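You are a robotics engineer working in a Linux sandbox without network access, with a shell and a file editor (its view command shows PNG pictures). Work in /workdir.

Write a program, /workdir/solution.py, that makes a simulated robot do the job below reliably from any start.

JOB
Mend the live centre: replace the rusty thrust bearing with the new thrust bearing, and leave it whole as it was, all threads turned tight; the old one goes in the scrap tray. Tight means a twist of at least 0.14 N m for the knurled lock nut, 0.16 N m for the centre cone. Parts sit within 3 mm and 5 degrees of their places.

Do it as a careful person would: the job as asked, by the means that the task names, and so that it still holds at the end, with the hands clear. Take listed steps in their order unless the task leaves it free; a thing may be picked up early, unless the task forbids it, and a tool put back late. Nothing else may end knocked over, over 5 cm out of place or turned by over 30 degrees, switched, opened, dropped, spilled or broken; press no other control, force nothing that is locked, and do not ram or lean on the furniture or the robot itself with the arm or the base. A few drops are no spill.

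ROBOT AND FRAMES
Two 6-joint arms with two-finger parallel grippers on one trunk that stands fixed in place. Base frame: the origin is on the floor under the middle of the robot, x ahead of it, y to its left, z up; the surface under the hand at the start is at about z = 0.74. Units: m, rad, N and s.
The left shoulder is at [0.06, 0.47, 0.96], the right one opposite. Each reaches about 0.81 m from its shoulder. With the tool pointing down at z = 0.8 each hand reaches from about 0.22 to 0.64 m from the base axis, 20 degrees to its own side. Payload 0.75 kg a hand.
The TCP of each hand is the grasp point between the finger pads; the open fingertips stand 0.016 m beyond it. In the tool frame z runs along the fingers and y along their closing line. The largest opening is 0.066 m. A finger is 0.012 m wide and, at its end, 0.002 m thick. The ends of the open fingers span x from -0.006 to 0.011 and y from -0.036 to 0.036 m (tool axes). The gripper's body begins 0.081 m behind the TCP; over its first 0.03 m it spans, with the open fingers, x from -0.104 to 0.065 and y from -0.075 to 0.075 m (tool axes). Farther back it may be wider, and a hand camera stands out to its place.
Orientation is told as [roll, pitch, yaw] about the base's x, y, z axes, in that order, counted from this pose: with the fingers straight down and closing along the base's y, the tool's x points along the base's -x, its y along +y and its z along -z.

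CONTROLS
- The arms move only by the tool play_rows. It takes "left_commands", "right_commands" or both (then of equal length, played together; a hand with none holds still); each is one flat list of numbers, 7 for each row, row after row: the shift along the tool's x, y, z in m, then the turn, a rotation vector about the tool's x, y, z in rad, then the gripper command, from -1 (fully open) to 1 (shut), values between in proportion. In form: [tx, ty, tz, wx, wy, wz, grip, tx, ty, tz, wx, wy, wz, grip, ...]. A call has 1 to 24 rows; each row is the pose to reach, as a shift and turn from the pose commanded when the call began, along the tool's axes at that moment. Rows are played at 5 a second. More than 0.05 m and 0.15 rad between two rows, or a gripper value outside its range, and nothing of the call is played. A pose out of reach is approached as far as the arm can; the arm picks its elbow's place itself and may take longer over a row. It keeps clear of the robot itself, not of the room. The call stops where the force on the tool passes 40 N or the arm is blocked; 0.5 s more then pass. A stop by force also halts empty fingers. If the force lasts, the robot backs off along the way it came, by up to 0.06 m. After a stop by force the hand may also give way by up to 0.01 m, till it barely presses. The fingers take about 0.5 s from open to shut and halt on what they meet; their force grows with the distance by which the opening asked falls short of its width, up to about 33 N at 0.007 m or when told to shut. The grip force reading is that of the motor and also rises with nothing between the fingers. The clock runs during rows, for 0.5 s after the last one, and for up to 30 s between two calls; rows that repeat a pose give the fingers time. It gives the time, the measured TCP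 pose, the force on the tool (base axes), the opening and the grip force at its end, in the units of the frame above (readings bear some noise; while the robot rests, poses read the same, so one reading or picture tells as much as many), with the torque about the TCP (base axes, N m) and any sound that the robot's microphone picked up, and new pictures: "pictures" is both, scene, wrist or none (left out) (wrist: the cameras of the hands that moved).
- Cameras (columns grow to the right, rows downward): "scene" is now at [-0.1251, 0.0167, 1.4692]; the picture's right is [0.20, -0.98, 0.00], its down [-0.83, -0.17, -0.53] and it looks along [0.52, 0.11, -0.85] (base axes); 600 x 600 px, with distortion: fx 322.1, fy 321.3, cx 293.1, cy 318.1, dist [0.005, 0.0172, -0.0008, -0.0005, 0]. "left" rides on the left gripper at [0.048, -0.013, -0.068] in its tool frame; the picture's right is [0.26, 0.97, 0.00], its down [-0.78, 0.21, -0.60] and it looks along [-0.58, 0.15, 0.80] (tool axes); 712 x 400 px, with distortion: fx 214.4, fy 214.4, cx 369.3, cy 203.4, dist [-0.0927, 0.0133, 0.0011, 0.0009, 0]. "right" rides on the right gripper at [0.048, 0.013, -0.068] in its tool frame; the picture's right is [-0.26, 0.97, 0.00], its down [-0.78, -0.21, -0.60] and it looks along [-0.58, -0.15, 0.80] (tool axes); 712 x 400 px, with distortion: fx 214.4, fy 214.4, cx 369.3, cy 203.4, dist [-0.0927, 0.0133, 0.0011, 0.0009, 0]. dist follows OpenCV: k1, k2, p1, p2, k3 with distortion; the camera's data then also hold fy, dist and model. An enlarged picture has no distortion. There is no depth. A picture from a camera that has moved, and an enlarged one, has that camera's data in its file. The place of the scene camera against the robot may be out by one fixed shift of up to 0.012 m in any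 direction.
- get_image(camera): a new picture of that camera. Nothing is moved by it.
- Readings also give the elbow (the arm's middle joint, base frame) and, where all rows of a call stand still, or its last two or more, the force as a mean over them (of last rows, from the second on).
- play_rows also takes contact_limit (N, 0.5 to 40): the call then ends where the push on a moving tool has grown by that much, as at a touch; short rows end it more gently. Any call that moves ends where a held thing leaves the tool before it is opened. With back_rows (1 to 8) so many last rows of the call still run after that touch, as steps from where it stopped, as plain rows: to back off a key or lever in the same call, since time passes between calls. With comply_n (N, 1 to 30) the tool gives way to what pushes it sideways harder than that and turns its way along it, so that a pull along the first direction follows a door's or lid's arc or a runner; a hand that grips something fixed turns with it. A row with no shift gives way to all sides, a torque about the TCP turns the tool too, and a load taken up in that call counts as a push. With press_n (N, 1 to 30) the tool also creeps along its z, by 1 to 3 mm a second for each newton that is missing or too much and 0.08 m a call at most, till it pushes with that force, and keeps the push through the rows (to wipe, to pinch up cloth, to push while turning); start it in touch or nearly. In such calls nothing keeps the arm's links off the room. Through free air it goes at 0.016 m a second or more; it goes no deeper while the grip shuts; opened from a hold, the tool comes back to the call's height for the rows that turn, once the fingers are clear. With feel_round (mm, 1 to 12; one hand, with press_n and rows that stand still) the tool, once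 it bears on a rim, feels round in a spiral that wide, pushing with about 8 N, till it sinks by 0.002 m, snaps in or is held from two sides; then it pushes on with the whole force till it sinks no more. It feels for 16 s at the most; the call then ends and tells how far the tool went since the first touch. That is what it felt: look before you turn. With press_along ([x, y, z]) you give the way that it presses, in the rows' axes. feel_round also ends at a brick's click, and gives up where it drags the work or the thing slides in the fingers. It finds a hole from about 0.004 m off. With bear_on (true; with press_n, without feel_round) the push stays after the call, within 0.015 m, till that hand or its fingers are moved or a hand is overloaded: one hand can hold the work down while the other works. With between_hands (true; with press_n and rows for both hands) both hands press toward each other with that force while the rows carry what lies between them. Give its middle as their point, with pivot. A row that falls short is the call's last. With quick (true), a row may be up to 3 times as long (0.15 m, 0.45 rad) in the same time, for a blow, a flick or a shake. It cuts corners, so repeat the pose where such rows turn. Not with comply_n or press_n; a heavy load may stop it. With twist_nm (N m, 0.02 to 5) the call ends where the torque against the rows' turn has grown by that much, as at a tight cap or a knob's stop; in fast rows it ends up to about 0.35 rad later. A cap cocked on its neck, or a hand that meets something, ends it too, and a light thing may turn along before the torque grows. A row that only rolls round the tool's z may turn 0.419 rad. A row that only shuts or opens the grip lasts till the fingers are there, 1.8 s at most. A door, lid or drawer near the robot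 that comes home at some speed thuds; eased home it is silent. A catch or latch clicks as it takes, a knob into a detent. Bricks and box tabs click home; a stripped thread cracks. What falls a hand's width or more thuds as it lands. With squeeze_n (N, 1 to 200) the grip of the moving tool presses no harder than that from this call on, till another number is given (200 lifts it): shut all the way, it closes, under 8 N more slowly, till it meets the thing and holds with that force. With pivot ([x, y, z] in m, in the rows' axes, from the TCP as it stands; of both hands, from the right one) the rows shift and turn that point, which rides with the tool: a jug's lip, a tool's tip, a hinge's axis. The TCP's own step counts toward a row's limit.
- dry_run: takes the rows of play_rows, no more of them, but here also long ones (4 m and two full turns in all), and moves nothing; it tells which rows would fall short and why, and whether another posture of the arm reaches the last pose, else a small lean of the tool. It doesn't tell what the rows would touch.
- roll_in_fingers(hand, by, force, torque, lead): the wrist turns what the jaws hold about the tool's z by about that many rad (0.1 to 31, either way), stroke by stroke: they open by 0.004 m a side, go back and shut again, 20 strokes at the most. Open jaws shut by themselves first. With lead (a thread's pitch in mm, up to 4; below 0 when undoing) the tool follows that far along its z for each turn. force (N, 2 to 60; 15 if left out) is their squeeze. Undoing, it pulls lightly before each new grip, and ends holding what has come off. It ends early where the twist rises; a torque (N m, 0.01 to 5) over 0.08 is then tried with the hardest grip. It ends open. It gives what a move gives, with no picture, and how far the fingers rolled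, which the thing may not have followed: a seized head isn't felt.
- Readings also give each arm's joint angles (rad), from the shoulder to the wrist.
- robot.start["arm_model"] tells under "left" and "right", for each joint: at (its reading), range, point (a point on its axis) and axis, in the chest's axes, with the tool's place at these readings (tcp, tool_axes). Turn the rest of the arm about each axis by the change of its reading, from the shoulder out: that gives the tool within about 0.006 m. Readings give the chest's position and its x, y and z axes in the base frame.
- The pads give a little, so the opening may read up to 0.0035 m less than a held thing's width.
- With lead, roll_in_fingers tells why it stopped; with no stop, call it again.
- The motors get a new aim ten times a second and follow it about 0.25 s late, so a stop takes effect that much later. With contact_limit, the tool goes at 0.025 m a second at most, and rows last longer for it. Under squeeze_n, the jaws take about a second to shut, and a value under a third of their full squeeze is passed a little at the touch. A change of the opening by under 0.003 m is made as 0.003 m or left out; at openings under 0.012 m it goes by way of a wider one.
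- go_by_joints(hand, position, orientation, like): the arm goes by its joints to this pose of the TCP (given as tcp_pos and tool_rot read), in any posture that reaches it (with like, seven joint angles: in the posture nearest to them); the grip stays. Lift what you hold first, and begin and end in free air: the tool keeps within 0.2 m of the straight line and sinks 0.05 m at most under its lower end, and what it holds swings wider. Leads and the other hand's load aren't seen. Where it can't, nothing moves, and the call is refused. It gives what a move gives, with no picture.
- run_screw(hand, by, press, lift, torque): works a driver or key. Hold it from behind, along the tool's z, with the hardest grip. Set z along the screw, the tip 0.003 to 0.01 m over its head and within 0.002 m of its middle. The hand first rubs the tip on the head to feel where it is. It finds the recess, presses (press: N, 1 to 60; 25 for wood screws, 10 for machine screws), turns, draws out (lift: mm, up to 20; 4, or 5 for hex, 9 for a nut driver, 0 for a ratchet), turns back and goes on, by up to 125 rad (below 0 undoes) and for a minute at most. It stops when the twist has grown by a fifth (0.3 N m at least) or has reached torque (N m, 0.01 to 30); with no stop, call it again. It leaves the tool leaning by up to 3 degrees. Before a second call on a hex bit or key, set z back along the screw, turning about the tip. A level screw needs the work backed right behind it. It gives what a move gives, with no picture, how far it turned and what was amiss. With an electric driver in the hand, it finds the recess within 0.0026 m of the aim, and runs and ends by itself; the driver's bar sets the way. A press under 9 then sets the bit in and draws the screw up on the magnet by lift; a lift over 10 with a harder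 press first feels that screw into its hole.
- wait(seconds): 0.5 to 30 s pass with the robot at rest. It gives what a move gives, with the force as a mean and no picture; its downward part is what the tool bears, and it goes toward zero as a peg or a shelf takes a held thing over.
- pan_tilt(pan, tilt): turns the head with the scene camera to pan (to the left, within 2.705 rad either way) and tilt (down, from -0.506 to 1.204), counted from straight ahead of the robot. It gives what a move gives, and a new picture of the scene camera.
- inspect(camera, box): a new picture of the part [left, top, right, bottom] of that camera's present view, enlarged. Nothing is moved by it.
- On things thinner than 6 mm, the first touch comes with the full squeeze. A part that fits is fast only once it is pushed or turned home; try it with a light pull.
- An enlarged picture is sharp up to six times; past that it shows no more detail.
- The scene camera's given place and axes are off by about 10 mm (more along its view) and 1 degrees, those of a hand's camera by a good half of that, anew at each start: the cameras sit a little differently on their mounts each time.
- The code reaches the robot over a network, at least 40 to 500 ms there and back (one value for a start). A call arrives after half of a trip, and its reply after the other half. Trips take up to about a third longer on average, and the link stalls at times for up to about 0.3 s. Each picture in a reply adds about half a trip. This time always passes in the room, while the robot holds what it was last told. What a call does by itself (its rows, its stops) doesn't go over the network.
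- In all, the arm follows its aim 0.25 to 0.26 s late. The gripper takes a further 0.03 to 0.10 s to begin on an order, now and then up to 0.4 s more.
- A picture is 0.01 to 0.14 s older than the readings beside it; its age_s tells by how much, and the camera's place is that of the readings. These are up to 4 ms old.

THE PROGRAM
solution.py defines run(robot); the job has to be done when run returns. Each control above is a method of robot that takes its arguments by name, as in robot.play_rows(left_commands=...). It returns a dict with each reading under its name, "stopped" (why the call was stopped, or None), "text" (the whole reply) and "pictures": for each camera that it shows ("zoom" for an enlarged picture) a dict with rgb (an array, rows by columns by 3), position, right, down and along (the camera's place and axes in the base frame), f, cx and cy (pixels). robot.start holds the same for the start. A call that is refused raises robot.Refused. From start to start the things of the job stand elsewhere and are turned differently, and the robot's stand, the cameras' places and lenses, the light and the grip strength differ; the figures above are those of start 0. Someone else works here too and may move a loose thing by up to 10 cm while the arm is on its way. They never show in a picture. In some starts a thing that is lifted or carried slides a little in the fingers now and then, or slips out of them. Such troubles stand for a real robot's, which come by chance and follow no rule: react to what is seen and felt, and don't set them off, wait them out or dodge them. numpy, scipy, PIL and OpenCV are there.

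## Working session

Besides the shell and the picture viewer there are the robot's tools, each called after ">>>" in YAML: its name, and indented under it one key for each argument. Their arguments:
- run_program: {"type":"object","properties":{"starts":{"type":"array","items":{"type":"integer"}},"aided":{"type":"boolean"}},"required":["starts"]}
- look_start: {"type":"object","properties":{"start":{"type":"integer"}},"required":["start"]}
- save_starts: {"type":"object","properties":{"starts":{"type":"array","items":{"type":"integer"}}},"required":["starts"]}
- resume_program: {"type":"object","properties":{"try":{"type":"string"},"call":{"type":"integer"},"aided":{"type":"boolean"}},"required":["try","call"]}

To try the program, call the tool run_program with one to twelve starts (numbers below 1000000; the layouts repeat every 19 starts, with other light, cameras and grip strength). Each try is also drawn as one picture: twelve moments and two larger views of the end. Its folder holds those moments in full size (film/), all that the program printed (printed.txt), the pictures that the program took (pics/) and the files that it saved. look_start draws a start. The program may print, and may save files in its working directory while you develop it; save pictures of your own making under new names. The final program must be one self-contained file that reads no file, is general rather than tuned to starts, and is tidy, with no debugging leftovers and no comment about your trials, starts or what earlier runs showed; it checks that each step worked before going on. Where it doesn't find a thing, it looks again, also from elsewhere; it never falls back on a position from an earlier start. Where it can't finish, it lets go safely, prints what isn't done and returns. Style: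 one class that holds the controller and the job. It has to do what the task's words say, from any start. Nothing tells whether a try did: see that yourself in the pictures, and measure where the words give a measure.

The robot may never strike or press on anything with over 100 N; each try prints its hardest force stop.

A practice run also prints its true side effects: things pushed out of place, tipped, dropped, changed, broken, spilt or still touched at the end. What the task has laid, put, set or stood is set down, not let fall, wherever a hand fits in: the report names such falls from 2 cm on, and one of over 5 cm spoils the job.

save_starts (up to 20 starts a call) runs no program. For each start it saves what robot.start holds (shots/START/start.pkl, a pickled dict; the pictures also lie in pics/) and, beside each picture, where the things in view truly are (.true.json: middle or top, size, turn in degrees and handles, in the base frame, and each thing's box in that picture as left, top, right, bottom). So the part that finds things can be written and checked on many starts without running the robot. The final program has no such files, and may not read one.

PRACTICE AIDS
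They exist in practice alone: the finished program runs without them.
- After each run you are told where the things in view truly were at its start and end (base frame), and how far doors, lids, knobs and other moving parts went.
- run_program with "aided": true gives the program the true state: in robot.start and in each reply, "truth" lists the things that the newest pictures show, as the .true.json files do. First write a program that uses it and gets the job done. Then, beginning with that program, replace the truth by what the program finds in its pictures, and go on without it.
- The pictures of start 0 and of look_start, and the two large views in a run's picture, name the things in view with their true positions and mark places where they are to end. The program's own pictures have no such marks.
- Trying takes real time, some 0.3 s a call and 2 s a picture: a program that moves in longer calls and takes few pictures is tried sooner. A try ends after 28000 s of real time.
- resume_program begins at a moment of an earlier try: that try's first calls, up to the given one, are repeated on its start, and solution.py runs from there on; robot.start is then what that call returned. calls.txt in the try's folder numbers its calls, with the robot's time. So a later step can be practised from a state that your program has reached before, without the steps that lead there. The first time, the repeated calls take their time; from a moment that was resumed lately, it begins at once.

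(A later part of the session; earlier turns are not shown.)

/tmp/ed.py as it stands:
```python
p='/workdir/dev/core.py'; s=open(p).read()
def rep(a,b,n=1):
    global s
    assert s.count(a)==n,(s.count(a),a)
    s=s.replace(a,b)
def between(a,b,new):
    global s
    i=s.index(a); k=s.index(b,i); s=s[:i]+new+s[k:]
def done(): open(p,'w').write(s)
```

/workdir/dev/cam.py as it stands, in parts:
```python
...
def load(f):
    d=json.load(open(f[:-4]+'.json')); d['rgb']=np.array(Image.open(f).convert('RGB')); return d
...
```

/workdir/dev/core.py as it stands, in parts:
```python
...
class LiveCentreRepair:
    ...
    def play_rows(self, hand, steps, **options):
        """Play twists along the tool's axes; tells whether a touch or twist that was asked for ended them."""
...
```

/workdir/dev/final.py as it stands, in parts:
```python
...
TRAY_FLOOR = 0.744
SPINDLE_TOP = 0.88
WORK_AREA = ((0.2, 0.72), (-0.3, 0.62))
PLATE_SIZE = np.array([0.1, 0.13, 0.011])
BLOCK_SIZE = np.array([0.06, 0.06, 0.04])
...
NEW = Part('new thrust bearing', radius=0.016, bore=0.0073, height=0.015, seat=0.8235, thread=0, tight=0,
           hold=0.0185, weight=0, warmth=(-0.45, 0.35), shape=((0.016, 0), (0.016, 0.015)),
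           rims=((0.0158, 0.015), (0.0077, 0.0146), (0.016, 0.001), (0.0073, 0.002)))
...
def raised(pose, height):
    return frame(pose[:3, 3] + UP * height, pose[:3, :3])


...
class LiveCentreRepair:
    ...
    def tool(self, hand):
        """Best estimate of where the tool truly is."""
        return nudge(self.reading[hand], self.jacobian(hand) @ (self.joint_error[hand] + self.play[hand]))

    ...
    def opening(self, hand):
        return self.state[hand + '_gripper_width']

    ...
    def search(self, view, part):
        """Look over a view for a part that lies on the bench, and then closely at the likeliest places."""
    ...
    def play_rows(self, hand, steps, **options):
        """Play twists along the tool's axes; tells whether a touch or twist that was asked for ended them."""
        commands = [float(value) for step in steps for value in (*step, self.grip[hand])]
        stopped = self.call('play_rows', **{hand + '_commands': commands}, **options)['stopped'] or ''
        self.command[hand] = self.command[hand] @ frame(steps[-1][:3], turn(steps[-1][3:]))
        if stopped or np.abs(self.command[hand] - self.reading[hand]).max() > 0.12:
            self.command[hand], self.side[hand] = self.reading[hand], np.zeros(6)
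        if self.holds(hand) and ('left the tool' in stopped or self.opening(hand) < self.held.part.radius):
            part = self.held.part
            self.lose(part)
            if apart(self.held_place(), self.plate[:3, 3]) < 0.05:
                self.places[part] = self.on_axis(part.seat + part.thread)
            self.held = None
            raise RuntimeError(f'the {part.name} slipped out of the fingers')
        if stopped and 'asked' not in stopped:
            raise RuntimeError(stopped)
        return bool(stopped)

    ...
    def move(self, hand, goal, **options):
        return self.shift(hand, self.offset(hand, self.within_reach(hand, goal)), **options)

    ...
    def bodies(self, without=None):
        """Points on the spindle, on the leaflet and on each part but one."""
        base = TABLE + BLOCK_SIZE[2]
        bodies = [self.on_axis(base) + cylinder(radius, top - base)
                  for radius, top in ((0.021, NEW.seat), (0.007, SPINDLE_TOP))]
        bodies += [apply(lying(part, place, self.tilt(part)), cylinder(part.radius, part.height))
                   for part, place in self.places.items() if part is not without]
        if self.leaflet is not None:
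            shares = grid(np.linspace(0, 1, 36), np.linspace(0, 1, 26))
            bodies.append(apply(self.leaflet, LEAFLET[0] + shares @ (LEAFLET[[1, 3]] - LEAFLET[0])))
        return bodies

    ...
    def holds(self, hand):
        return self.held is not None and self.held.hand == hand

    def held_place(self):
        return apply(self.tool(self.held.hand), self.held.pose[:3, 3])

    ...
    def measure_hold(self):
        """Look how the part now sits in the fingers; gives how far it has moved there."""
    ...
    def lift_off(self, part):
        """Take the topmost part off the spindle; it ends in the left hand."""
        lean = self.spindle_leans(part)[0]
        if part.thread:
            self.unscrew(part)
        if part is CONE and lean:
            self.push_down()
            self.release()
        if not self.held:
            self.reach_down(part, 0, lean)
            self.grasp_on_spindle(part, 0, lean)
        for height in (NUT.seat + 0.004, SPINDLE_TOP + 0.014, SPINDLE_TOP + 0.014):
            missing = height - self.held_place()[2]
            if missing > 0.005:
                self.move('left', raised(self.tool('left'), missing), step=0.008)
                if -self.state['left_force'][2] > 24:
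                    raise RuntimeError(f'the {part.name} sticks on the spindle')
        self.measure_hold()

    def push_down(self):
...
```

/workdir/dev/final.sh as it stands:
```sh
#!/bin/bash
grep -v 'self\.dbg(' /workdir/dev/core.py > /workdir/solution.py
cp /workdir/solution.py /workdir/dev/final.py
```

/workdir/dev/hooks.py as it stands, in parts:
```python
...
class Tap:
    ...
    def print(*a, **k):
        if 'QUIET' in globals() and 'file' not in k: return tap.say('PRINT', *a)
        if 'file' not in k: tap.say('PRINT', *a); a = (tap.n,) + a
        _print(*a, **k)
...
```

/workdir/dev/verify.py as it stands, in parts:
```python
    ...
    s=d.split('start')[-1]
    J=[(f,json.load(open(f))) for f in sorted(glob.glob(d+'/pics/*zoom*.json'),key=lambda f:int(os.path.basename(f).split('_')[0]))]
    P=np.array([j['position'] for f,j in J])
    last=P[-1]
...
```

View /tmp/037_stack.png

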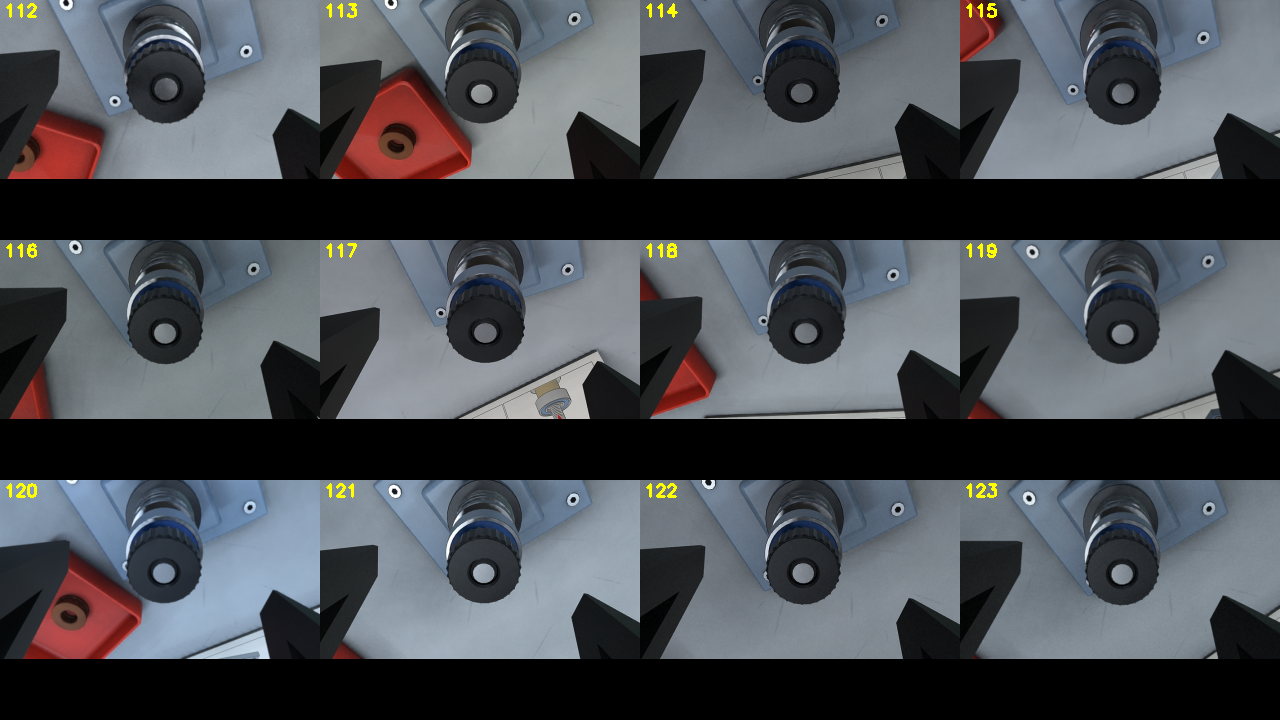

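View /tmp/037_ends.png

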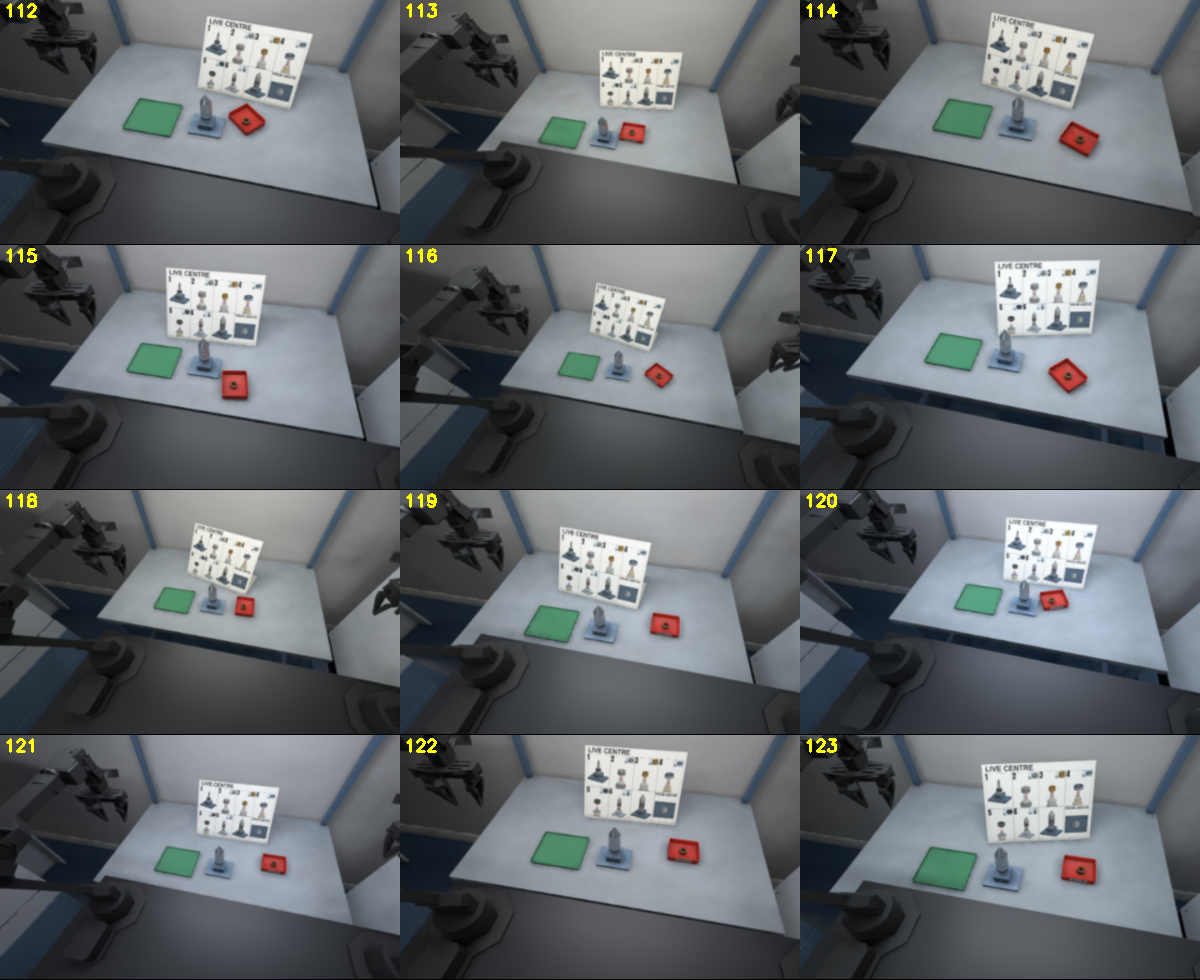

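```bash
cd /workdir; python3 - <<'E'
import glob,json,os,numpy as np,cv2
d='runs/037_start113'
J=[(f,json.load(open(f))) for f in sorted(glob.glob(d+'/pics/*zoom*.json'),key=lambda f:int(os.path.basename(f).split('_')[0]))]
C=[l.split() for l in open(d+'/calls.txt')]; I=[c for c in C if c[-1]=='inspect']; print(len(J),len(I))
sc=[i for i,(f,j) in enumerate(J) if j['position'][2]>1.3]; print(sc)
k=[i for i in sc if i>40][0]
T=[]
for i in range(k-8,k+16):
    f,j=J[i]; print(i,I[i][:2],os.path.basename(f),j['position'])
    im=cv2.imread(f[:-5]+'.png'); s=min(320/im.shape[1],200/im.shape[0]); im=cv2.resize(im,None,fx=s,fy=s,interpolation=cv2.INTER_AREA)
    o=np.zeros((200,320,3),np.uint8); o[:im.shape[0],:im.shape[1]]=im[:200,:320]; cv2.putText(o,I[i][0],(4,16),0,0.55,(0,255,255),2); T.append(o)
cv2.imwrite('/tmp/113.png',np.vstack([np.hstack(T[i:i+4]) for i in range(0,24,4)]))
n=int(I[k][0]); print([' '.join(c[:2]+c[3:]) for c in C[n-22:n]])
E
```

```text
231 231
[0, 1, 2, 11, 12, 13, 14, 15, 16, 17, 18, 19, 20, 21, 22, 77, 78, 79, 80, 81, 82, 83]
69 ['212', '398.2'] 250_zoom.json [0.2396, 0.4791, 0.8587]
70 ['217', '408.2'] 256_zoom.json [0.2897, 0.2058, 0.9842]
71 ['219', '411.9'] 258_zoom.json [0.294, 0.2105, 0.9779]
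72 ['221', '415.6'] 260_zoom.json [0.294, 0.2086, 0.9789]
73 ['223', '418.9'] 262_zoom.json [0.2958, 0.2079, 0.9115]
74 ['225', '422.6'] 264_zoom.json [0.2943, 0.2083, 0.9092]
75 ['232', '433.5'] 272_zoom.json [0.2909, 0.2103, 0.9778]
76 ['233', '434.1'] 273_zoom.json [0.2908, 0.2103, 0.9778]
77 ['235', '439.0'] 275_zoom.json [-0.118, 0.0182, 1.477]
78 ['236', '439.7'] 276_zoom.json [-0.118, 0.0182, 1.477]
79 ['237', '440.6'] 277_zoom.json [-0.118, 0.0182, 1.477]
80 ['238', '441.2'] 278_zoom.json [-0.118, 0.0182, 1.477]
81 ['239', '441.9'] 279_zoom.json [-0.118, 0.0182, 1.477]
82 ['240', '442.5'] 280_zoom.json [-0.118, 0.0182, 1.477]
83 ['241', '443.1'] 281_zoom.json [-0.118, 0.0182, 1.477]
84 ['245', '450.5'] 286_zoom.json [0.2812, 0.2025, 0.9909]
85 ['247', '454.2'] 288_zoom.json [0.2936, 0.209, 0.9776]
86 ['249', '457.6'] 290_zoom.json [0.2947, 0.2074, 0.9122]
87 ['251', '461.3'] 292_zoom.json [0.2934, 0.2074, 0.912]
88 ['253', '465.0'] 294_zoom.json [0.2942, 0.2078, 0.9114]
89 ['258', '472.7'] 300_zoom.json [0.2963, 0.2059, 0.9794]
90 ['261', '481.4'] 303_zoom.json [0.3517, 0.0378, 0.8714]
91 ['268', '494.4'] 310_zoom.json [0.3481, 0.0417, 0.8497]
92 ['275', '508.5'] 318_zoom.json [0.4518, 0.1997, 0.8632]
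['214 405.3 play_rows', '215 406.4 play_rows', '216 407.9 play_rows', '217 408.2 inspect', '218 411.5 play_rows', '219 411.9 inspect', '220 415.2 play_rows', '221 415.6 inspect', '222 418.5 play_rows', '223 418.9 inspect', '224 422.2 play_rows', '225 422.6 inspect', '226 424.0 play_rows', '227 425.5 play_rows', '228 428.0 play_rows', '229 429.7 play_rows', '230 431.6 play_rows', '231 433.1 play_rows', '232 433.5 inspect', '233 434.1 inspect', '234 438.6 play_rows', '235 439.0 inspect']
```

View /tmp/113.png

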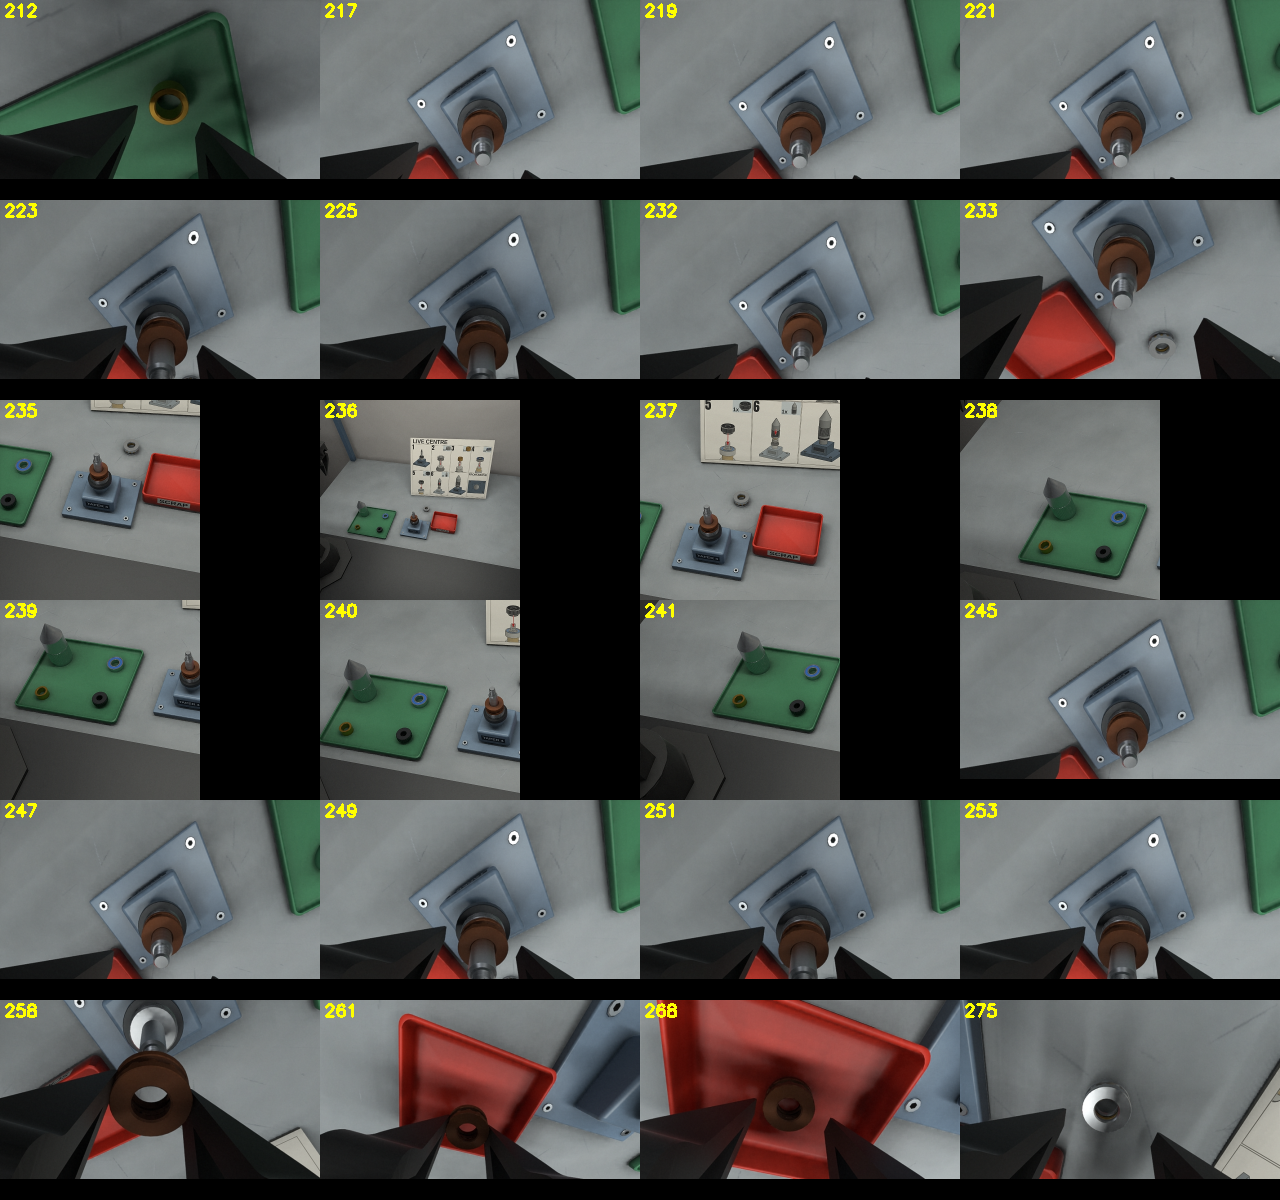

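```bash
cd /workdir; cat > solution.py <<'E'
def run(robot):
    s = robot.start
    print({k: s[k] for k in ('t', 'stopped', 'left_tcp_pos', 'left_force', 'left_gripper_width', 'left_finger_force') if k in s})
    print(s['text'][:500])
E
```

```text
(no output)
```

>>> resume_program:
  try: "037_start113"
  call: 228
  aided: true

```text
start 113: the program ran to its end; ended at 428 s after 0 calls; force stops 1, the hardest at 56 N; side effects: none; picture: runs/038_start113/film.png
truly, at the start (base frame, m): thrust bearing middle [0.46, 0.153, 0.747], turned 50.0 degrees; centre cone middle [0.33, 0.18, 0.865], turned -90.0 degrees; scrap tray top [0.387, 0.047, 0.744], turned -91.0 degrees; scrap tray middle [0.387, 0.047, 0.755], turned -91.0 degrees; green parts tray middle [0.33, 0.405, 0.746], turned -90.0 degrees
truly, at the end (base frame, m): thrust bearing middle [0.46, 0.153, 0.747], turned 50.0 degrees; brass spacer middle [0.28, 0.463, 0.751], turned -81.0 degrees; sealed ball bearing middle [0.371, 0.35, 0.749], turned -90.0 degrees; knurled lock nut middle [0.286, 0.349, 0.751], turned 147.0 degrees; centre cone middle [0.369, 0.464, 0.796], turned 8.0 degrees; rusty thrust bearing middle [0.33, 0.18, 0.831], turned -95.0 degrees; scrap tray top [0.387, 0.047, 0.744], turned -91.0 degrees; scrap tray middle [0.387, 0.047, 0.755], turned -91.0 degrees; green parts tray middle [0.33, 0.405, 0.746], turned -90.0 degrees; leaflet middle [0.667, 0.065, 0.873], turned -84.0 degrees
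{'t': 428.0, 'stopped': 'stopped in row 8 (left hand): the force on the tool passed its limit at 56 N (the readings are from after the stop); the commanded pose is now the measured one', 'left_tcp_pos': [0.3379, 0.1832, 0.8698], 'left_force': [1.5, -1.4, 0.0], 'left_gripper_width': 0.0145, 'left_finger_force': 33.1}
t: 428.0
left_tcp_pos: [0.3379, 0.1832, 0.8698]
left_tool_rot: [0.033, 0.037, -0.82]
left_force: [1.5, -1.4, 0.0]
left_ft_torque: [0.02, 0.19, 0.01]
left_gripper_width: 0.0145
left_finger_force: 33.1
left_joint angles: [0.819, 0.319, 0.0, 1.801, -0.038, 1.059, 0.016]
left_elbow: [0.1631, 0.36, 1.2261]
right_tcp_pos: [0.2997, -0.4042, 1.0818]
right_tool_rot: [0.021, -0.009, 0.284]
right_force: [0.1, 0.9, 0.2]
right_ft_torque: [-0.01, -0.02, 0.04]
right_gripper_width: 0.066
right_finger_force: 0.0
```

```bash
cd /workdir; dev/final.sh; cmp solution.py runs/037_start113/solution.py && echo restored
```

```text
restored
```

```bash
cd /workdir; cp dev/core.py dev/core_037.py; cp solution.py dev/final_037.py; python3 - <<'E'
import pickle,glob,numpy as np,re
F=[]
for d in glob.glob('/workdir/runs/03[46]_start*'):
    L=pickle.load(open(d+'/log.pkl','rb'))
    for (n0,_,_,d0),(n,name,kw,r) in zip(L,L[1:]):
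        if name=='play_rows' and 'left_commands' in kw and 'job' in r and r['job'].get('held') and r['job']['plate'] is not None and 'left_tcp_pos' in d0:
            c=np.reshape(kw['left_commands'],(-1,7))
            if len(kw)==1 and c[-1,2]<-0.02 and np.linalg.norm(np.array(r['left_tcp_pos'][:2])-r['job']['plate'][:2,3])<0.02 and d0['left_tcp_pos'][2]<0.9:
                F.append((r['job']['held']['part'][:7],np.linalg.norm(np.subtract(r['left_force'],d0['left_force'])),-r['left_force'][2]))
for p in sorted({f[0] for f in F}):
    a=np.array([f[1:] for f in F if f[0]==p]); print(p,len(a),'change of force: median %.1f max %.1f; pull max %.1f'%(np.median(a[:,0]),a[:,0].max(),a[:,1].max()))
E
cat > solution.py <<'E'
import numpy as np
def run(robot):
    def show(s): print(s['t'], s.get('stopped'), s['left_tcp_pos'], s['left_force'], s['left_gripper_width'])
    show(robot.start)
    show(robot.play_rows(left_commands=[0, 0, -0.004, 0, 0, 0, 1]))
    share = np.linspace(0, 1, 8); share = share * share * (3 - 2 * share)
    for _ in range(2):
        show(robot.play_rows(left_commands=[float(v) for s in share for v in (0, 0, -0.001 - 0.044 * s, 0, 0, 0, 1)], contact_limit=22))
E
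```

```text
brass s 33 change of force: median 2.1 max 6.4; pull max 4.5
centre  48 change of force: median 5.8 max 15.1; pull max 10.5
knurled 17 change of force: median 4.2 max 6.7; pull max 4.5
rusty t 32 change of force: median 3.0 max 5.9; pull max 5.3
sealed  34 change of force: median 2.7 max 8.4; pull max 4.4
```

>>> resume_program:
  try: "037_start113"
  call: 227
  aided: true

```text
start 113: the program ran to its end; ended at 431 s after 3 calls; force stops 0; side effects: none; picture: runs/039_start113/film.png
truly, at the start (base frame, m): thrust bearing middle [0.46, 0.153, 0.747], turned 50.0 degrees; centre cone middle [0.33, 0.18, 0.865], turned -90.0 degrees; scrap tray top [0.387, 0.047, 0.744], turned -91.0 degrees; scrap tray middle [0.387, 0.047, 0.755], turned -91.0 degrees; green parts tray middle [0.33, 0.405, 0.746], turned -90.0 degrees
truly, at the end (base frame, m): thrust bearing middle [0.46, 0.153, 0.747], turned 50.0 degrees; brass spacer middle [0.28, 0.463, 0.751], turned -81.0 degrees; sealed ball bearing middle [0.371, 0.35, 0.749], turned -90.0 degrees; knurled lock nut middle [0.286, 0.349, 0.751], turned 147.0 degrees; centre cone middle [0.369, 0.464, 0.796], turned 8.0 degrees; rusty thrust bearing middle [0.33, 0.18, 0.831], turned -92.0 degrees; scrap tray top [0.387, 0.047, 0.744], turned -91.0 degrees; scrap tray middle [0.387, 0.047, 0.755], turned -91.0 degrees; green parts tray middle [0.33, 0.405, 0.746], turned -90.0 degrees; leaflet middle [0.667, 0.065, 0.873], turned -84.0 degrees
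425.5 None [0.3355, 0.185, 0.8399] [2.7, -3.1, -0.2] 0.0304
426.5 None [0.3352, 0.1854, 0.84] [1.2, -1.1, -3.3] 0.0304
429.2 stopped in row 7 (left hand): the force on the tool changed by as much as was asked; the commanded pose now lies on the row's line, as far along as the tool got [0.3351, 0.186, 0.8609] [3.1, -1.6, -2.7] 0.0145
431.2 stopped in row 4 (left hand): the force on the tool changed by as much as was asked; the commanded pose now lies on the row's line, as far along as the tool got [0.3353, 0.186, 0.8609] [1.3, -0.8, 2.3] 0.0145
```

```bash
cd /workdir; cp dev/final_037.py solution.py
```

```text
(no output)
```

```bash
cd /workdir; cat > /tmp/e3.py <<'E'
exec(open('/tmp/ed.py').read())
rep('''SPINDLE_TOP = 0.88
''','''SPINDLE_TOP = 0.88
SPINDLE_RADIUS = 0.007
''')
rep("((0.021, NEW.seat), (0.007, SPINDLE_TOP))","((0.021, NEW.seat), (SPINDLE_RADIUS, SPINDLE_TOP))")
rep('''        if self.holds(hand) and ('left the tool' in stopped or self.opening(hand) < self.held.part.radius):
''','''        if self.holds(hand) and ('left the tool' in stopped or self.shut_past_part(hand)):
''')
rep('''    def held_place(self):
''','''    def shut_past_part(self, hand):
        """Whether the fingers have lost the held part, and shut on nothing or on the bare spindle."""
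        return self.opening(hand) < max(self.held.part.radius, 2 * SPINDLE_RADIUS + 0.003)

    def held_place(self):
''')
rep('''                self.move('left', raised(self.tool('left'), missing), step=0.008)
                if -self.state['left_force'][2] > 24:
                    raise RuntimeError(f'the {part.name} sticks on the spindle')
        self.measure_hold()
''','''                self.move('left', raised(self.tool('left'), missing), step=0.008, contact_limit=18 + part.weight)
        if self.held_place()[2] < SPINDLE_TOP:
            raise RuntimeError(f'the {part.name} sticks on the spindle')
        self.measure_hold()
''')
done()
E
python3 /tmp/e3.py; dev/final.sh; diff dev/final_037.py solution.py; awk 'length($0)>120' solution.py | wc -l; python3 -c "import runpy; print(runpy.run_path('/workdir/solution.py')['run'])"
```

```text
55a56
> SPINDLE_RADIUS = 0.007
917c918
<         if self.holds(hand) and ('left the tool' in stopped or self.opening(hand) < self.held.part.radius):
---
>         if self.holds(hand) and ('left the tool' in stopped or self.shut_past_part(hand)):
1064c1065
<                   for radius, top in ((0.021, NEW.seat), (0.007, SPINDLE_TOP))]
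---
>                   for radius, top in ((0.021, NEW.seat), (SPINDLE_RADIUS, SPINDLE_TOP))]
1175a1177,1180
>     def shut_past_part(self, hand):
>         """Whether the fingers have lost the held part, and shut on nothing or on the bare spindle."""
>         return self.opening(hand) < max(self.held.part.radius, 2 * SPINDLE_RADIUS + 0.003)
> 
1385,1387c1390,1392
<                 self.move('left', raised(self.tool('left'), missing), step=0.008)
<                 if -self.state['left_force'][2] > 24:
<                     raise RuntimeError(f'the {part.name} sticks on the spindle')
---
>                 self.move('left', raised(self.tool('left'), missing), step=0.008, contact_limit=18 + part.weight)
>         if self.held_place()[2] < SPINDLE_TOP:
>             raise RuntimeError(f'the {part.name} sticks on the spindle')
0
<function run at 0x7f9b2491f600>
```

>>> run_program:
  starts: [113,124,125,126,127,128,129,130,131,132,133,134]
  aided: false

```text
start 113: the program ran to its end; ended at 1083 s after 593 calls; force stops 0; side effects: none; picture: runs/040_start113/film.png
truly, at the start (base frame, m): thrust bearing middle [0.46, 0.153, 0.747], turned 50.0 degrees; centre cone middle [0.33, 0.18, 0.865], turned -90.0 degrees; scrap tray top [0.387, 0.047, 0.744], turned -91.0 degrees; scrap tray middle [0.387, 0.047, 0.755], turned -91.0 degrees; green parts tray middle [0.33, 0.405, 0.746], turned -90.0 degrees
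truly, at the end (base frame, m): thrust bearing middle [0.33, 0.18, 0.831], turned 91.0 degrees; centre cone middle [0.33, 0.18, 0.865], turned 8.0 degrees; rusty thrust bearing middle [0.392, 0.048, 0.751], turned -43.0 degrees; scrap tray top [0.388, 0.046, 0.744], turned -91.0 degrees; green parts tray middle [0.33, 0.405, 0.746], turned -90.0 degrees

start 124: the program ran to its end; ended at 1218 s after 749 calls; force stops 0; side effects: none; picture: runs/040_start124/film.png
truly, at the start (base frame, m): thrust bearing middle [0.597, -0.028, 0.747], turned -42.0 degrees; centre cone middle [0.48, 0.08, 0.865], turned -90.0 degrees; scrap tray top [0.448, -0.077, 0.744], turned -58.0 degrees; scrap tray middle [0.448, -0.077, 0.755], turned -58.0 degrees; green parts tray middle [0.48, 0.305, 0.746], turned -90.0 degrees
truly, at the end (base frame, m): centre cone middle [0.48, 0.08, 0.865], turned 176.0 degrees; rusty thrust bearing middle [0.444, -0.08, 0.751], turned 140.0 degrees; scrap tray top [0.448, -0.077, 0.744], turned -58.0 degrees; green parts tray middle [0.481, 0.305, 0.746], turned -90.0 degrees
Trouble: the rusty thrust bearing is not where it was.

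start 125: the program ran to its end; ended at 1157 s after 667 calls; force stops 0; side effects: none; picture: runs/040_start125/film.png
truly, at the start (base frame, m): thrust bearing middle [0.483, 0.02, 0.747], turned -93.0 degrees; centre cone middle [0.48, 0.18, 0.865], turned -90.0 degrees; scrap tray top [0.56, -0.09, 0.744], turned -90.0 degrees; scrap tray middle [0.56, -0.09, 0.755], turned -90.0 degrees; green parts tray middle [0.48, 0.405, 0.746], turned -90.0 degrees
truly, at the end (base frame, m): thrust bearing middle [0.48, 0.18, 0.831], turned -81.0 degrees; centre cone middle [0.48, 0.18, 0.865], turned 9.0 degrees; rusty thrust bearing middle [0.567, -0.08, 0.751], turned -145.0 degrees; scrap tray top [0.56, -0.09, 0.744], turned -90.0 degrees; green parts tray middle [0.481, 0.405, 0.746], turned -90.0 degrees

start 126: the program ran to its end; ended at 1033 s after 649 calls; force stops 0; side effects: none; picture: runs/040_start126/film.png
truly, at the start (base frame, m): thrust bearing middle [0.356, 0.005, 0.747], turned -160.0 degrees; centre cone middle [0.38, 0.18, 0.865], turned -90.0 degrees; scrap tray top [0.46, -0.09, 0.744], turned -90.0 degrees; scrap tray middle [0.46, -0.09, 0.755], turned -90.0 degrees; green parts tray middle [0.38, 0.405, 0.746], turned -90.0 degrees
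truly, at the end (base frame, m): thrust bearing middle [0.38, 0.18, 0.831], turned -145.0 degrees; centre cone middle [0.38, 0.18, 0.865], turned 19.0 degrees; rusty thrust bearing middle [0.459, -0.094, 0.751], turned -176.0 degrees; scrap tray top [0.46, -0.09, 0.744], turned -90.0 degrees; green parts tray middle [0.38, 0.405, 0.746], turned -90.0 degrees

start 127: the program ran to its end; ended at 937 s after 648 calls; force stops 0; side effects: none; picture: runs/040_start127/film.png
truly, at the start (base frame, m): thrust bearing middle [0.337, 0.014, 0.747], turned 38.0 degrees; centre cone middle [0.33, 0.13, 0.865], turned -90.0 degrees; scrap tray top [0.41, -0.14, 0.744], turned -90.0 degrees; scrap tray middle [0.41, -0.14, 0.755], turned -90.0 degrees; green parts tray middle [0.33, 0.355, 0.746], turned -90.0 degrees; leaflet middle [0.598, 0.162, 0.873], turned -94.0 degrees
truly, at the end (base frame, m): thrust bearing middle [0.33, 0.13, 0.831], turned 46.0 degrees; centre cone middle [0.33, 0.13, 0.865], turned 20.0 degrees; rusty thrust bearing middle [0.409, -0.143, 0.751], turned -168.0 degrees; scrap tray top [0.41, -0.14, 0.744], turned -90.0 degrees; green parts tray middle [0.33, 0.355, 0.746], turned -90.0 degrees; scrap tray middle [0.41, -0.14, 0.755], turned -90.0 degrees
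Trouble: the brass spacer is not where it was.

start 128: the program ran to its end; ended at 1035 s after 669 calls; force stops 0; side effects: none; picture: runs/040_start128/film.png
truly, at the start (base frame, m): thrust bearing middle [0.335, 0.042, 0.747], turned -30.0 degrees; centre cone middle [0.33, 0.18, 0.865], turned -90.0 degrees; scrap tray top [0.41, -0.09, 0.744], turned -90.0 degrees; leaflet middle [0.572, 0.223, 0.873], turned -89.0 degrees; green parts tray middle [0.33, 0.405, 0.746], turned -90.0 degrees; scrap tray middle [0.41, -0.09, 0.755], turned -90.0 degrees
truly, at the end (base frame, m): thrust bearing middle [0.33, 0.18, 0.831], turned -16.0 degrees; centre cone middle [0.33, 0.18, 0.865], turned -1.0 degrees; rusty thrust bearing middle [0.412, -0.089, 0.751], turned -171.0 degrees; scrap tray top [0.41, -0.09, 0.744], turned -90.0 degrees; green parts tray middle [0.33, 0.405, 0.746], turned -90.0 degrees

start 129: the program ran to its end; ended at 1209 s after 666 calls; force stops 0; side effects: none; picture: runs/040_start129/film.png
truly, at the start (base frame, m): thrust bearing middle [0.276, -0.078, 0.747], turned 112.0 degrees; centre cone middle [0.33, 0.18, 0.865], turned -90.0 degrees; scrap tray top [0.41, -0.09, 0.744], turned -90.0 degrees; scrap tray middle [0.41, -0.09, 0.755], turned -90.0 degrees; leaflet middle [0.627, 0.177, 0.873], turned -86.0 degrees; green parts tray middle [0.33, 0.405, 0.746], turned -90.0 degrees
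truly, at the end (base frame, m): thrust bearing middle [0.33, 0.18, 0.831], turned 132.0 degrees; centre cone middle [0.33, 0.18, 0.865], turned 13.0 degrees; rusty thrust bearing middle [0.411, -0.095, 0.751], turned 143.0 degrees; scrap tray top [0.41, -0.09, 0.744], turned -90.0 degrees; green parts tray middle [0.33, 0.405, 0.746], turned -90.0 degrees
Trouble: the rusty thrust bearing slipped out of the fingers.

start 130: the program ran to its end; ended at 808 s after 560 calls; force stops 0; side effects: none; picture: runs/040_start130/film.png
truly, at the start (base frame, m): thrust bearing middle [0.331, 0.101, 0.747], turned 45.0 degrees; centre cone middle [0.43, 0.18, 0.865], turned -90.0 degrees; scrap tray top [0.476, 0.018, 0.744], turned 5.0 degrees; scrap tray middle [0.476, 0.018, 0.755], turned 5.0 degrees; green parts tray middle [0.43, 0.405, 0.746], turned -90.0 degrees
truly, at the end (base frame, m): thrust bearing middle [0.43, 0.18, 0.831], turned 21.0 degrees; centre cone middle [0.43, 0.18, 0.865], turned 28.0 degrees; rusty thrust bearing middle [0.475, 0.028, 0.751], turned -130.0 degrees; scrap tray top [0.477, 0.017, 0.744], turned 6.0 degrees; green parts tray middle [0.431, 0.405, 0.746], turned -90.0 degrees

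start 131: the program ran to its end; ended at 1223 s after 609 calls; force stops 0; side effects: none; picture: runs/040_start131/film.png
truly, at the start (base frame, m): thrust bearing middle [0.521, 0.161, 0.747], turned 39.0 degrees; centre cone middle [0.43, 0.18, 0.865], turned -90.0 degrees; scrap tray top [0.488, 0.03, 0.744], turned 47.0 degrees; scrap tray middle [0.488, 0.03, 0.755], turned 47.0 degrees; green parts tray middle [0.43, 0.405, 0.746], turned -90.0 degrees
truly, at the end (base frame, m): centre cone middle [0.43, 0.18, 0.865], turned 16.0 degrees; rusty thrust bearing middle [0.477, 0.036, 0.751], turned -97.0 degrees; scrap tray top [0.488, 0.03, 0.744], turned 47.0 degrees; green parts tray middle [0.431, 0.405, 0.746], turned -90.0 degrees

start 132: the program ran to its end; ended at 1147 s after 723 calls; force stops 0; side effects: none; picture: runs/040_start132/film.png
truly, at the start (base frame, m): thrust bearing middle [0.46, 0.153, 0.747], turned 50.0 degrees; centre cone middle [0.33, 0.18, 0.865], turned -90.0 degrees; scrap tray top [0.387, 0.047, 0.744], turned -91.0 degrees; green parts tray middle [0.33, 0.405, 0.746], turned -90.0 degrees
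truly, at the end (base frame, m): thrust bearing middle [0.46, 0.153, 0.747], turned 50.0 degrees; centre cone middle [0.33, 0.18, 0.869], turned 131.0 degrees; scrap tray top [0.387, 0.047, 0.744], turned -91.0 degrees; green parts tray middle [0.33, 0.405, 0.746], turned -90.0 degrees
Trouble: the centre cone slipped out of the fingers.
Trouble: stopped in row 4 (left hand): the arm was blocked (hand on something outside); the commanded pose is now the measured one.
Trouble: the knurled lock nut was not found.
Trouble: the knurled lock nut was not found.
Trouble: the knurled lock nut was not found.
Trouble: the knurled lock nut was not found.
Trouble: the knurled lock nut was not found.
Trouble: the knurled lock nut was not found.
Stopped: the step failed again and again. Not done: take_off knurled lock nut, take_off sealed ball bearing, take_off brass spacer, scrap rusty thrust bearing, fit new thrust bearing, fit brass spacer, fit sealed ball bearing, fit knurled lock nut, fit centre cone

start 133: the program ran to its end; ended at 922 s after 609 calls; force stops 0; side effects: none; picture: runs/040_start133/film.png
truly, at the start (base frame, m): thrust bearing middle [0.309, 0.144, 0.747], turned 104.0 degrees; centre cone middle [0.43, 0.13, 0.865], turned -90.0 degrees; scrap tray top [0.423, -0.107, 0.744], turned 67.0 degrees; scrap tray middle [0.423, -0.107, 0.755], turned 67.0 degrees; green parts tray middle [0.43, 0.355, 0.746], turned -90.0 degrees
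truly, at the end (base frame, m): thrust bearing middle [0.43, 0.13, 0.831], turned 115.0 degrees; centre cone middle [0.43, 0.13, 0.865], turned 14.0 degrees; rusty thrust bearing middle [0.425, -0.108, 0.751], turned 178.0 degrees; scrap tray top [0.423, -0.107, 0.744], turned 67.0 degrees; green parts tray middle [0.431, 0.355, 0.746], turned -90.0 degrees
Trouble: the rusty thrust bearing is not where it was.

start 134: the program ran to its end; ended at 918 s after 562 calls; force stops 0; side effects: none; picture: runs/040_start134/film.png
truly, at the start (base frame, m): thrust bearing middle [0.507, 0.067, 0.747], turned 124.0 degrees; centre cone middle [0.43, 0.18, 0.865], turned -90.0 degrees; scrap tray top [0.357, 0.044, 0.744], turned 9.0 degrees; scrap tray middle [0.357, 0.044, 0.755], turned 9.0 degrees
truly, at the end (base frame, m): thrust bearing middle [0.43, 0.18, 0.831], turned 131.0 degrees; centre cone middle [0.43, 0.18, 0.865], turned 20.0 degrees; rusty thrust bearing middle [0.355, 0.047, 0.751], turned -130.0 degrees; scrap tray top [0.357, 0.044, 0.744], turned 9.0 degrees; green parts tray middle [0.43, 0.405, 0.746], turned -90.0 degrees
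```

```bash
cd /workdir; cat > dev/strip.py <<'E'
import sys,glob,json,os,numpy as np,cv2
d='/workdir/runs/'+sys.argv[1]; a,b=int(sys.argv[2]),int(sys.argv[3])
J=[(f,json.load(open(f))) for f in sorted(glob.glob(d+'/pics/*zoom*.json'),key=lambda f:int(os.path.basename(f).split('_')[0]))]
I=[c for c in (l.split() for l in open(d+'/calls.txt')) if c[-1]=='inspect']
T=[]
for (f,j),c in zip(J,I):
    if a<=int(c[0])<=b:
        print(c[0],c[1],os.path.basename(f)[:3],np.round(j['position'],3),end=' | ')
        im=cv2.imread(f[:-5]+'.png'); s=min(256/im.shape[1],160/im.shape[0]); im=cv2.resize(im,None,fx=s,fy=s,interpolation=cv2.INTER_AREA)
        o=np.zeros((160,256,3),np.uint8); o[:im.shape[0],:im.shape[1]]=im[:160,:256]; cv2.putText(o,c[0],(4,16),0,0.55,(0,255,255),2); T.append(o)
T+=[T[0]*0]*(-len(T)%5); cv2.imwrite('/tmp/strip.png',np.vstack([np.hstack(T[i:i+5]) for i in range(0,len(T),5)]))
E
python3 dev/strip.py 040_start132 45 125
```

```text
46 49.8 053 [0.383 0.177 1.011] | 48 52.9 056 [0.387 0.177 0.913] | 50 55.8 058 [0.383 0.176 0.912] | 56 66.7 066 [0.383 0.173 0.914] | 58 69.7 069 [0.383 0.176 0.913] | 64 80.3 076 [0.384 0.175 0.915] | 69 90.0 083 [0.384 0.175 0.917] | 71 92.9 085 [0.383 0.177 0.916] | 73 95.9 088 [0.383 0.176 0.916] | 80 108.2 097 [0.363 0.14  0.991] | 85 116.9 103 [-0.118  0.018  1.477] | 86 117.1 104 [-0.118  0.018  1.477] | 87 117.8 105 [-0.118  0.018  1.477] | 88 117.9 106 [-0.118  0.018  1.477] | 89 118.3 107 [-0.118  0.018  1.477] | 90 120.8 108 [-0.118  0.018  1.477] | 91 123.0 110 [-0.118  0.018  1.477] | 92 124.7 111 [-0.118  0.018  1.477] | 93 126.0 112 [-0.118  0.018  1.477] | 94 127.7 113 [-0.118  0.018  1.477] | 98 134.1 118 [0.256 0.287 1.067] | 99 164.3 119 [0.257 0.285 1.068] | 100 165.8 121 [0.257 0.285 1.068] | 101 167.6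 122 [0.257 0.285 1.068] | 102 169.3 123 [0.257 0.285 1.068] | 103 171.5 124 [0.257 0.285 1.068] | 104 173.4 125 [0.257 0.285 1.068] | 109 182.3 131 [0.407 0.206 0.981] | 114 188.7 137 [0.317 0.241 0.981] | 115 188.9 138 [0.317 0.241 0.981] | 118 191.8 141 [0.309 0.143 0.976] | 119 192.0 142 [0.309 0.143 0.976] | 122 195.8 146 [0.356 0.229 0.978] | 123 196.0 147 [0.356 0.229 0.978] | 
```

View /tmp/strip.png

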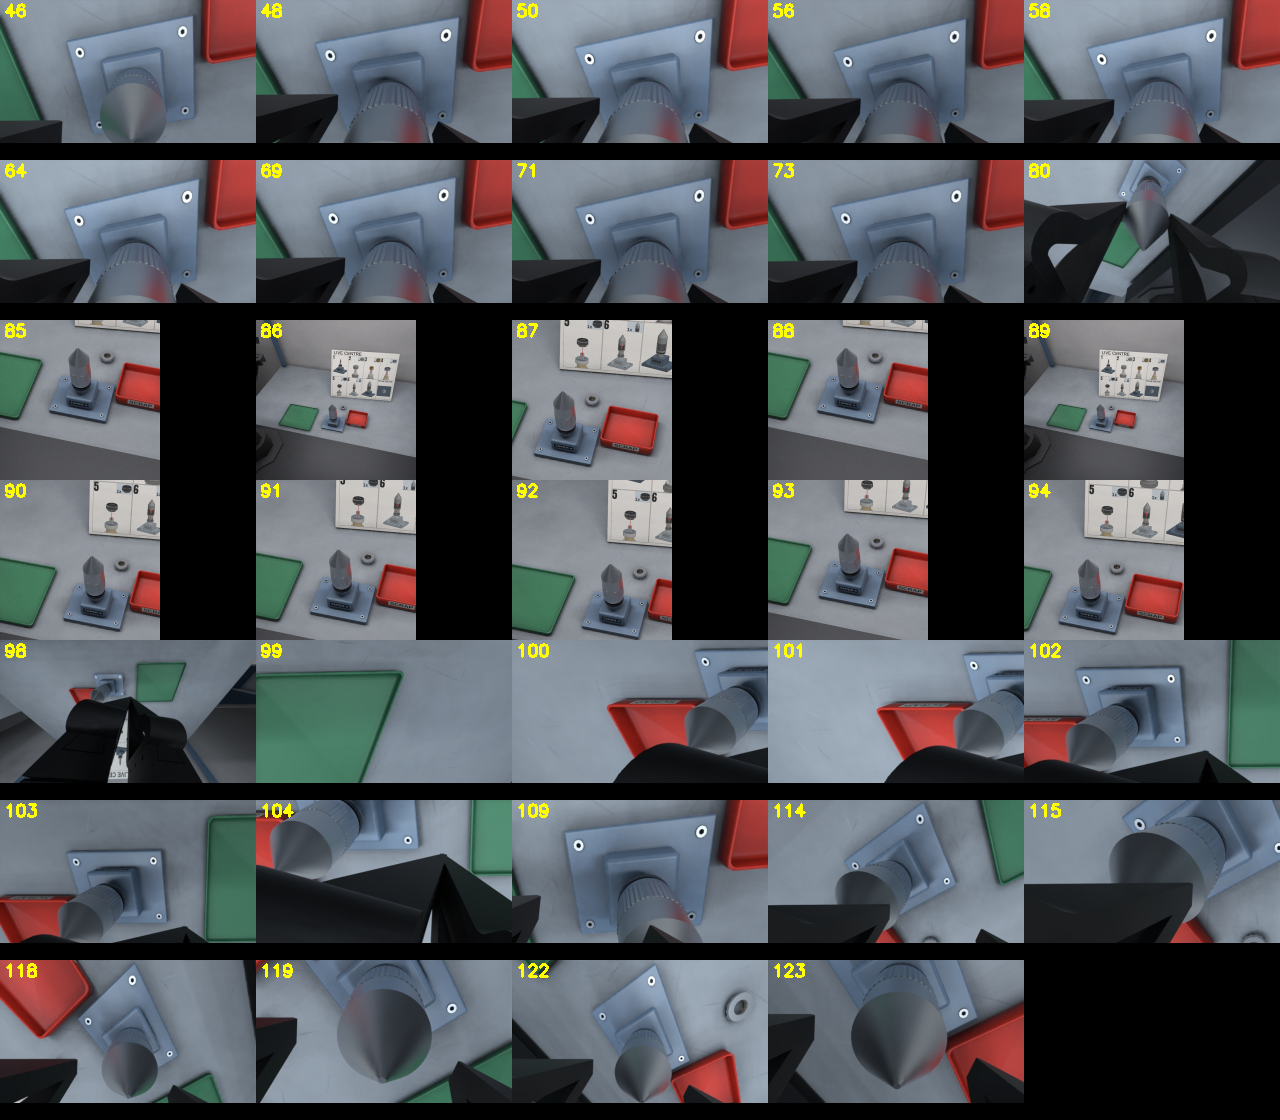

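```bash
cd /workdir; python3 - <<'E'
import glob,re,pickle,numpy as np,collections
R=collections.defaultdict(list)
for d in sorted(glob.glob('runs/03[2346]_start*')):
    try: L=pickle.load(open(d+'/log.pkl','rb'))
    except Exception: continue
    ax=[r['job']['plate'] for n,_,_,r in L if 'job' in r and r['job']['plate'] is not None][-1][:2,3]
    for l in open(d+'/dbg.txt'):
        m=re.match(r'(\d+) see left (.*?) \[(.*?)\] score (\S+) warm (\S+) tilt (\S+)(.*)',l)
        if not m: continue
        p=np.array(m[3].split(),float)
        if p[2]<0.8 or np.abs(p[:2]-ax).max()>0.002: continue
        e=re.search(r'err \[(.*)\]',m[7]); t=re.search(r'TRUE z (\S+)',m[7])
        there=bool(e) and np.abs(np.array(e[1].split(),float)[:2]).max()<5 and float(t[1])>0.8
        R[m[2],there].append((float(m[4]),float(m[5]),d[5:]+':'+m[1],p[2]))
for k in sorted(R):
    a=sorted(R[k],reverse=not k[1]); print(k,len(a),'lowest' if k[1] else 'highest',[(x[0],x[1],x[2],round(float(x[3]),3)) for x in a[:4]])
E
```

```text
('brass spacer', np.False_) 18 highest [(0.22, 0.33, '033_start7:901', 0.843), (0.22, 0.24, '033_start7:1193', 0.848), (0.21, 0.36, '033_start7:997', 0.844), (0.21, 0.33, '033_start7:1285', 0.845)]
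('brass spacer', True) 18 lowest [(0.44, 0.97, '036_start110:393', 0.839), (0.45, 0.98, '036_start101:352', 0.839), (0.47, 0.99, '034_start75:335', 0.839), (0.47, 1.01, '034_start71:346', 0.84)]
('centre cone', np.False_) 30 highest [(0.29, -0.03, '033_start7:386', 0.806), (0.29, -0.04, '033_start7:302', 0.806), (0.29, -0.04, '032_start13:244', 0.806), (0.25, -0.02, '033_start4:639', 0.807)]
('centre cone', True) 35 lowest [(0.27, -0.0, '034_start74:579', 0.813), (0.3, -0.02, '034_start70:645', 0.814), (0.3, -0.01, '034_start74:597', 0.813), (0.33, -0.01, '034_start77:561', 0.812)]
('knurled lock nut', np.False_) 31 highest [(0.23, -0.1, '036_start110:727', 0.858), (0.23, -0.11, '036_start110:821', 0.858), (0.23, -0.61, '036_start110:951', 0.858), (0.23, -0.66, '033_start4:1134', 0.859)]
('knurled lock nut', True) 44 lowest [(0.22, -0.02, '034_start60:534', 0.867), (0.22, -0.01, '034_start67:652', 0.864), (0.24, -0.02, '034_start70:554', 0.864), (0.25, 0.0, '034_start74:472', 0.866)]
('new thrust bearing', True) 18 lowest [(0.37, -0.0, '034_start68:320', 0.823), (0.38, 0.0, '034_start74:282', 0.824), (0.4, -0.0, '034_start77:255', 0.824), (0.41, 0.0, '034_start60:333', 0.822)]
('rusty thrust bearing', np.False_) 15 highest [(0.41, -0.0, '033_start10:620', 0.818), (0.41, -0.01, '033_start10:717', 0.818), (0.39, -0.01, '033_start10:840', 0.818), (0.38, 0.01, '033_start4:1734', 0.819)]
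('sealed ball bearing', True) 18 lowest [(0.42, -0.91, '034_start71:379', 0.854), (0.44, -0.91, '034_start70:445', 0.853), (0.44, -0.91, '034_start72:366', 0.853), (0.44, -0.91, '036_start72:374', 0.852)]
```

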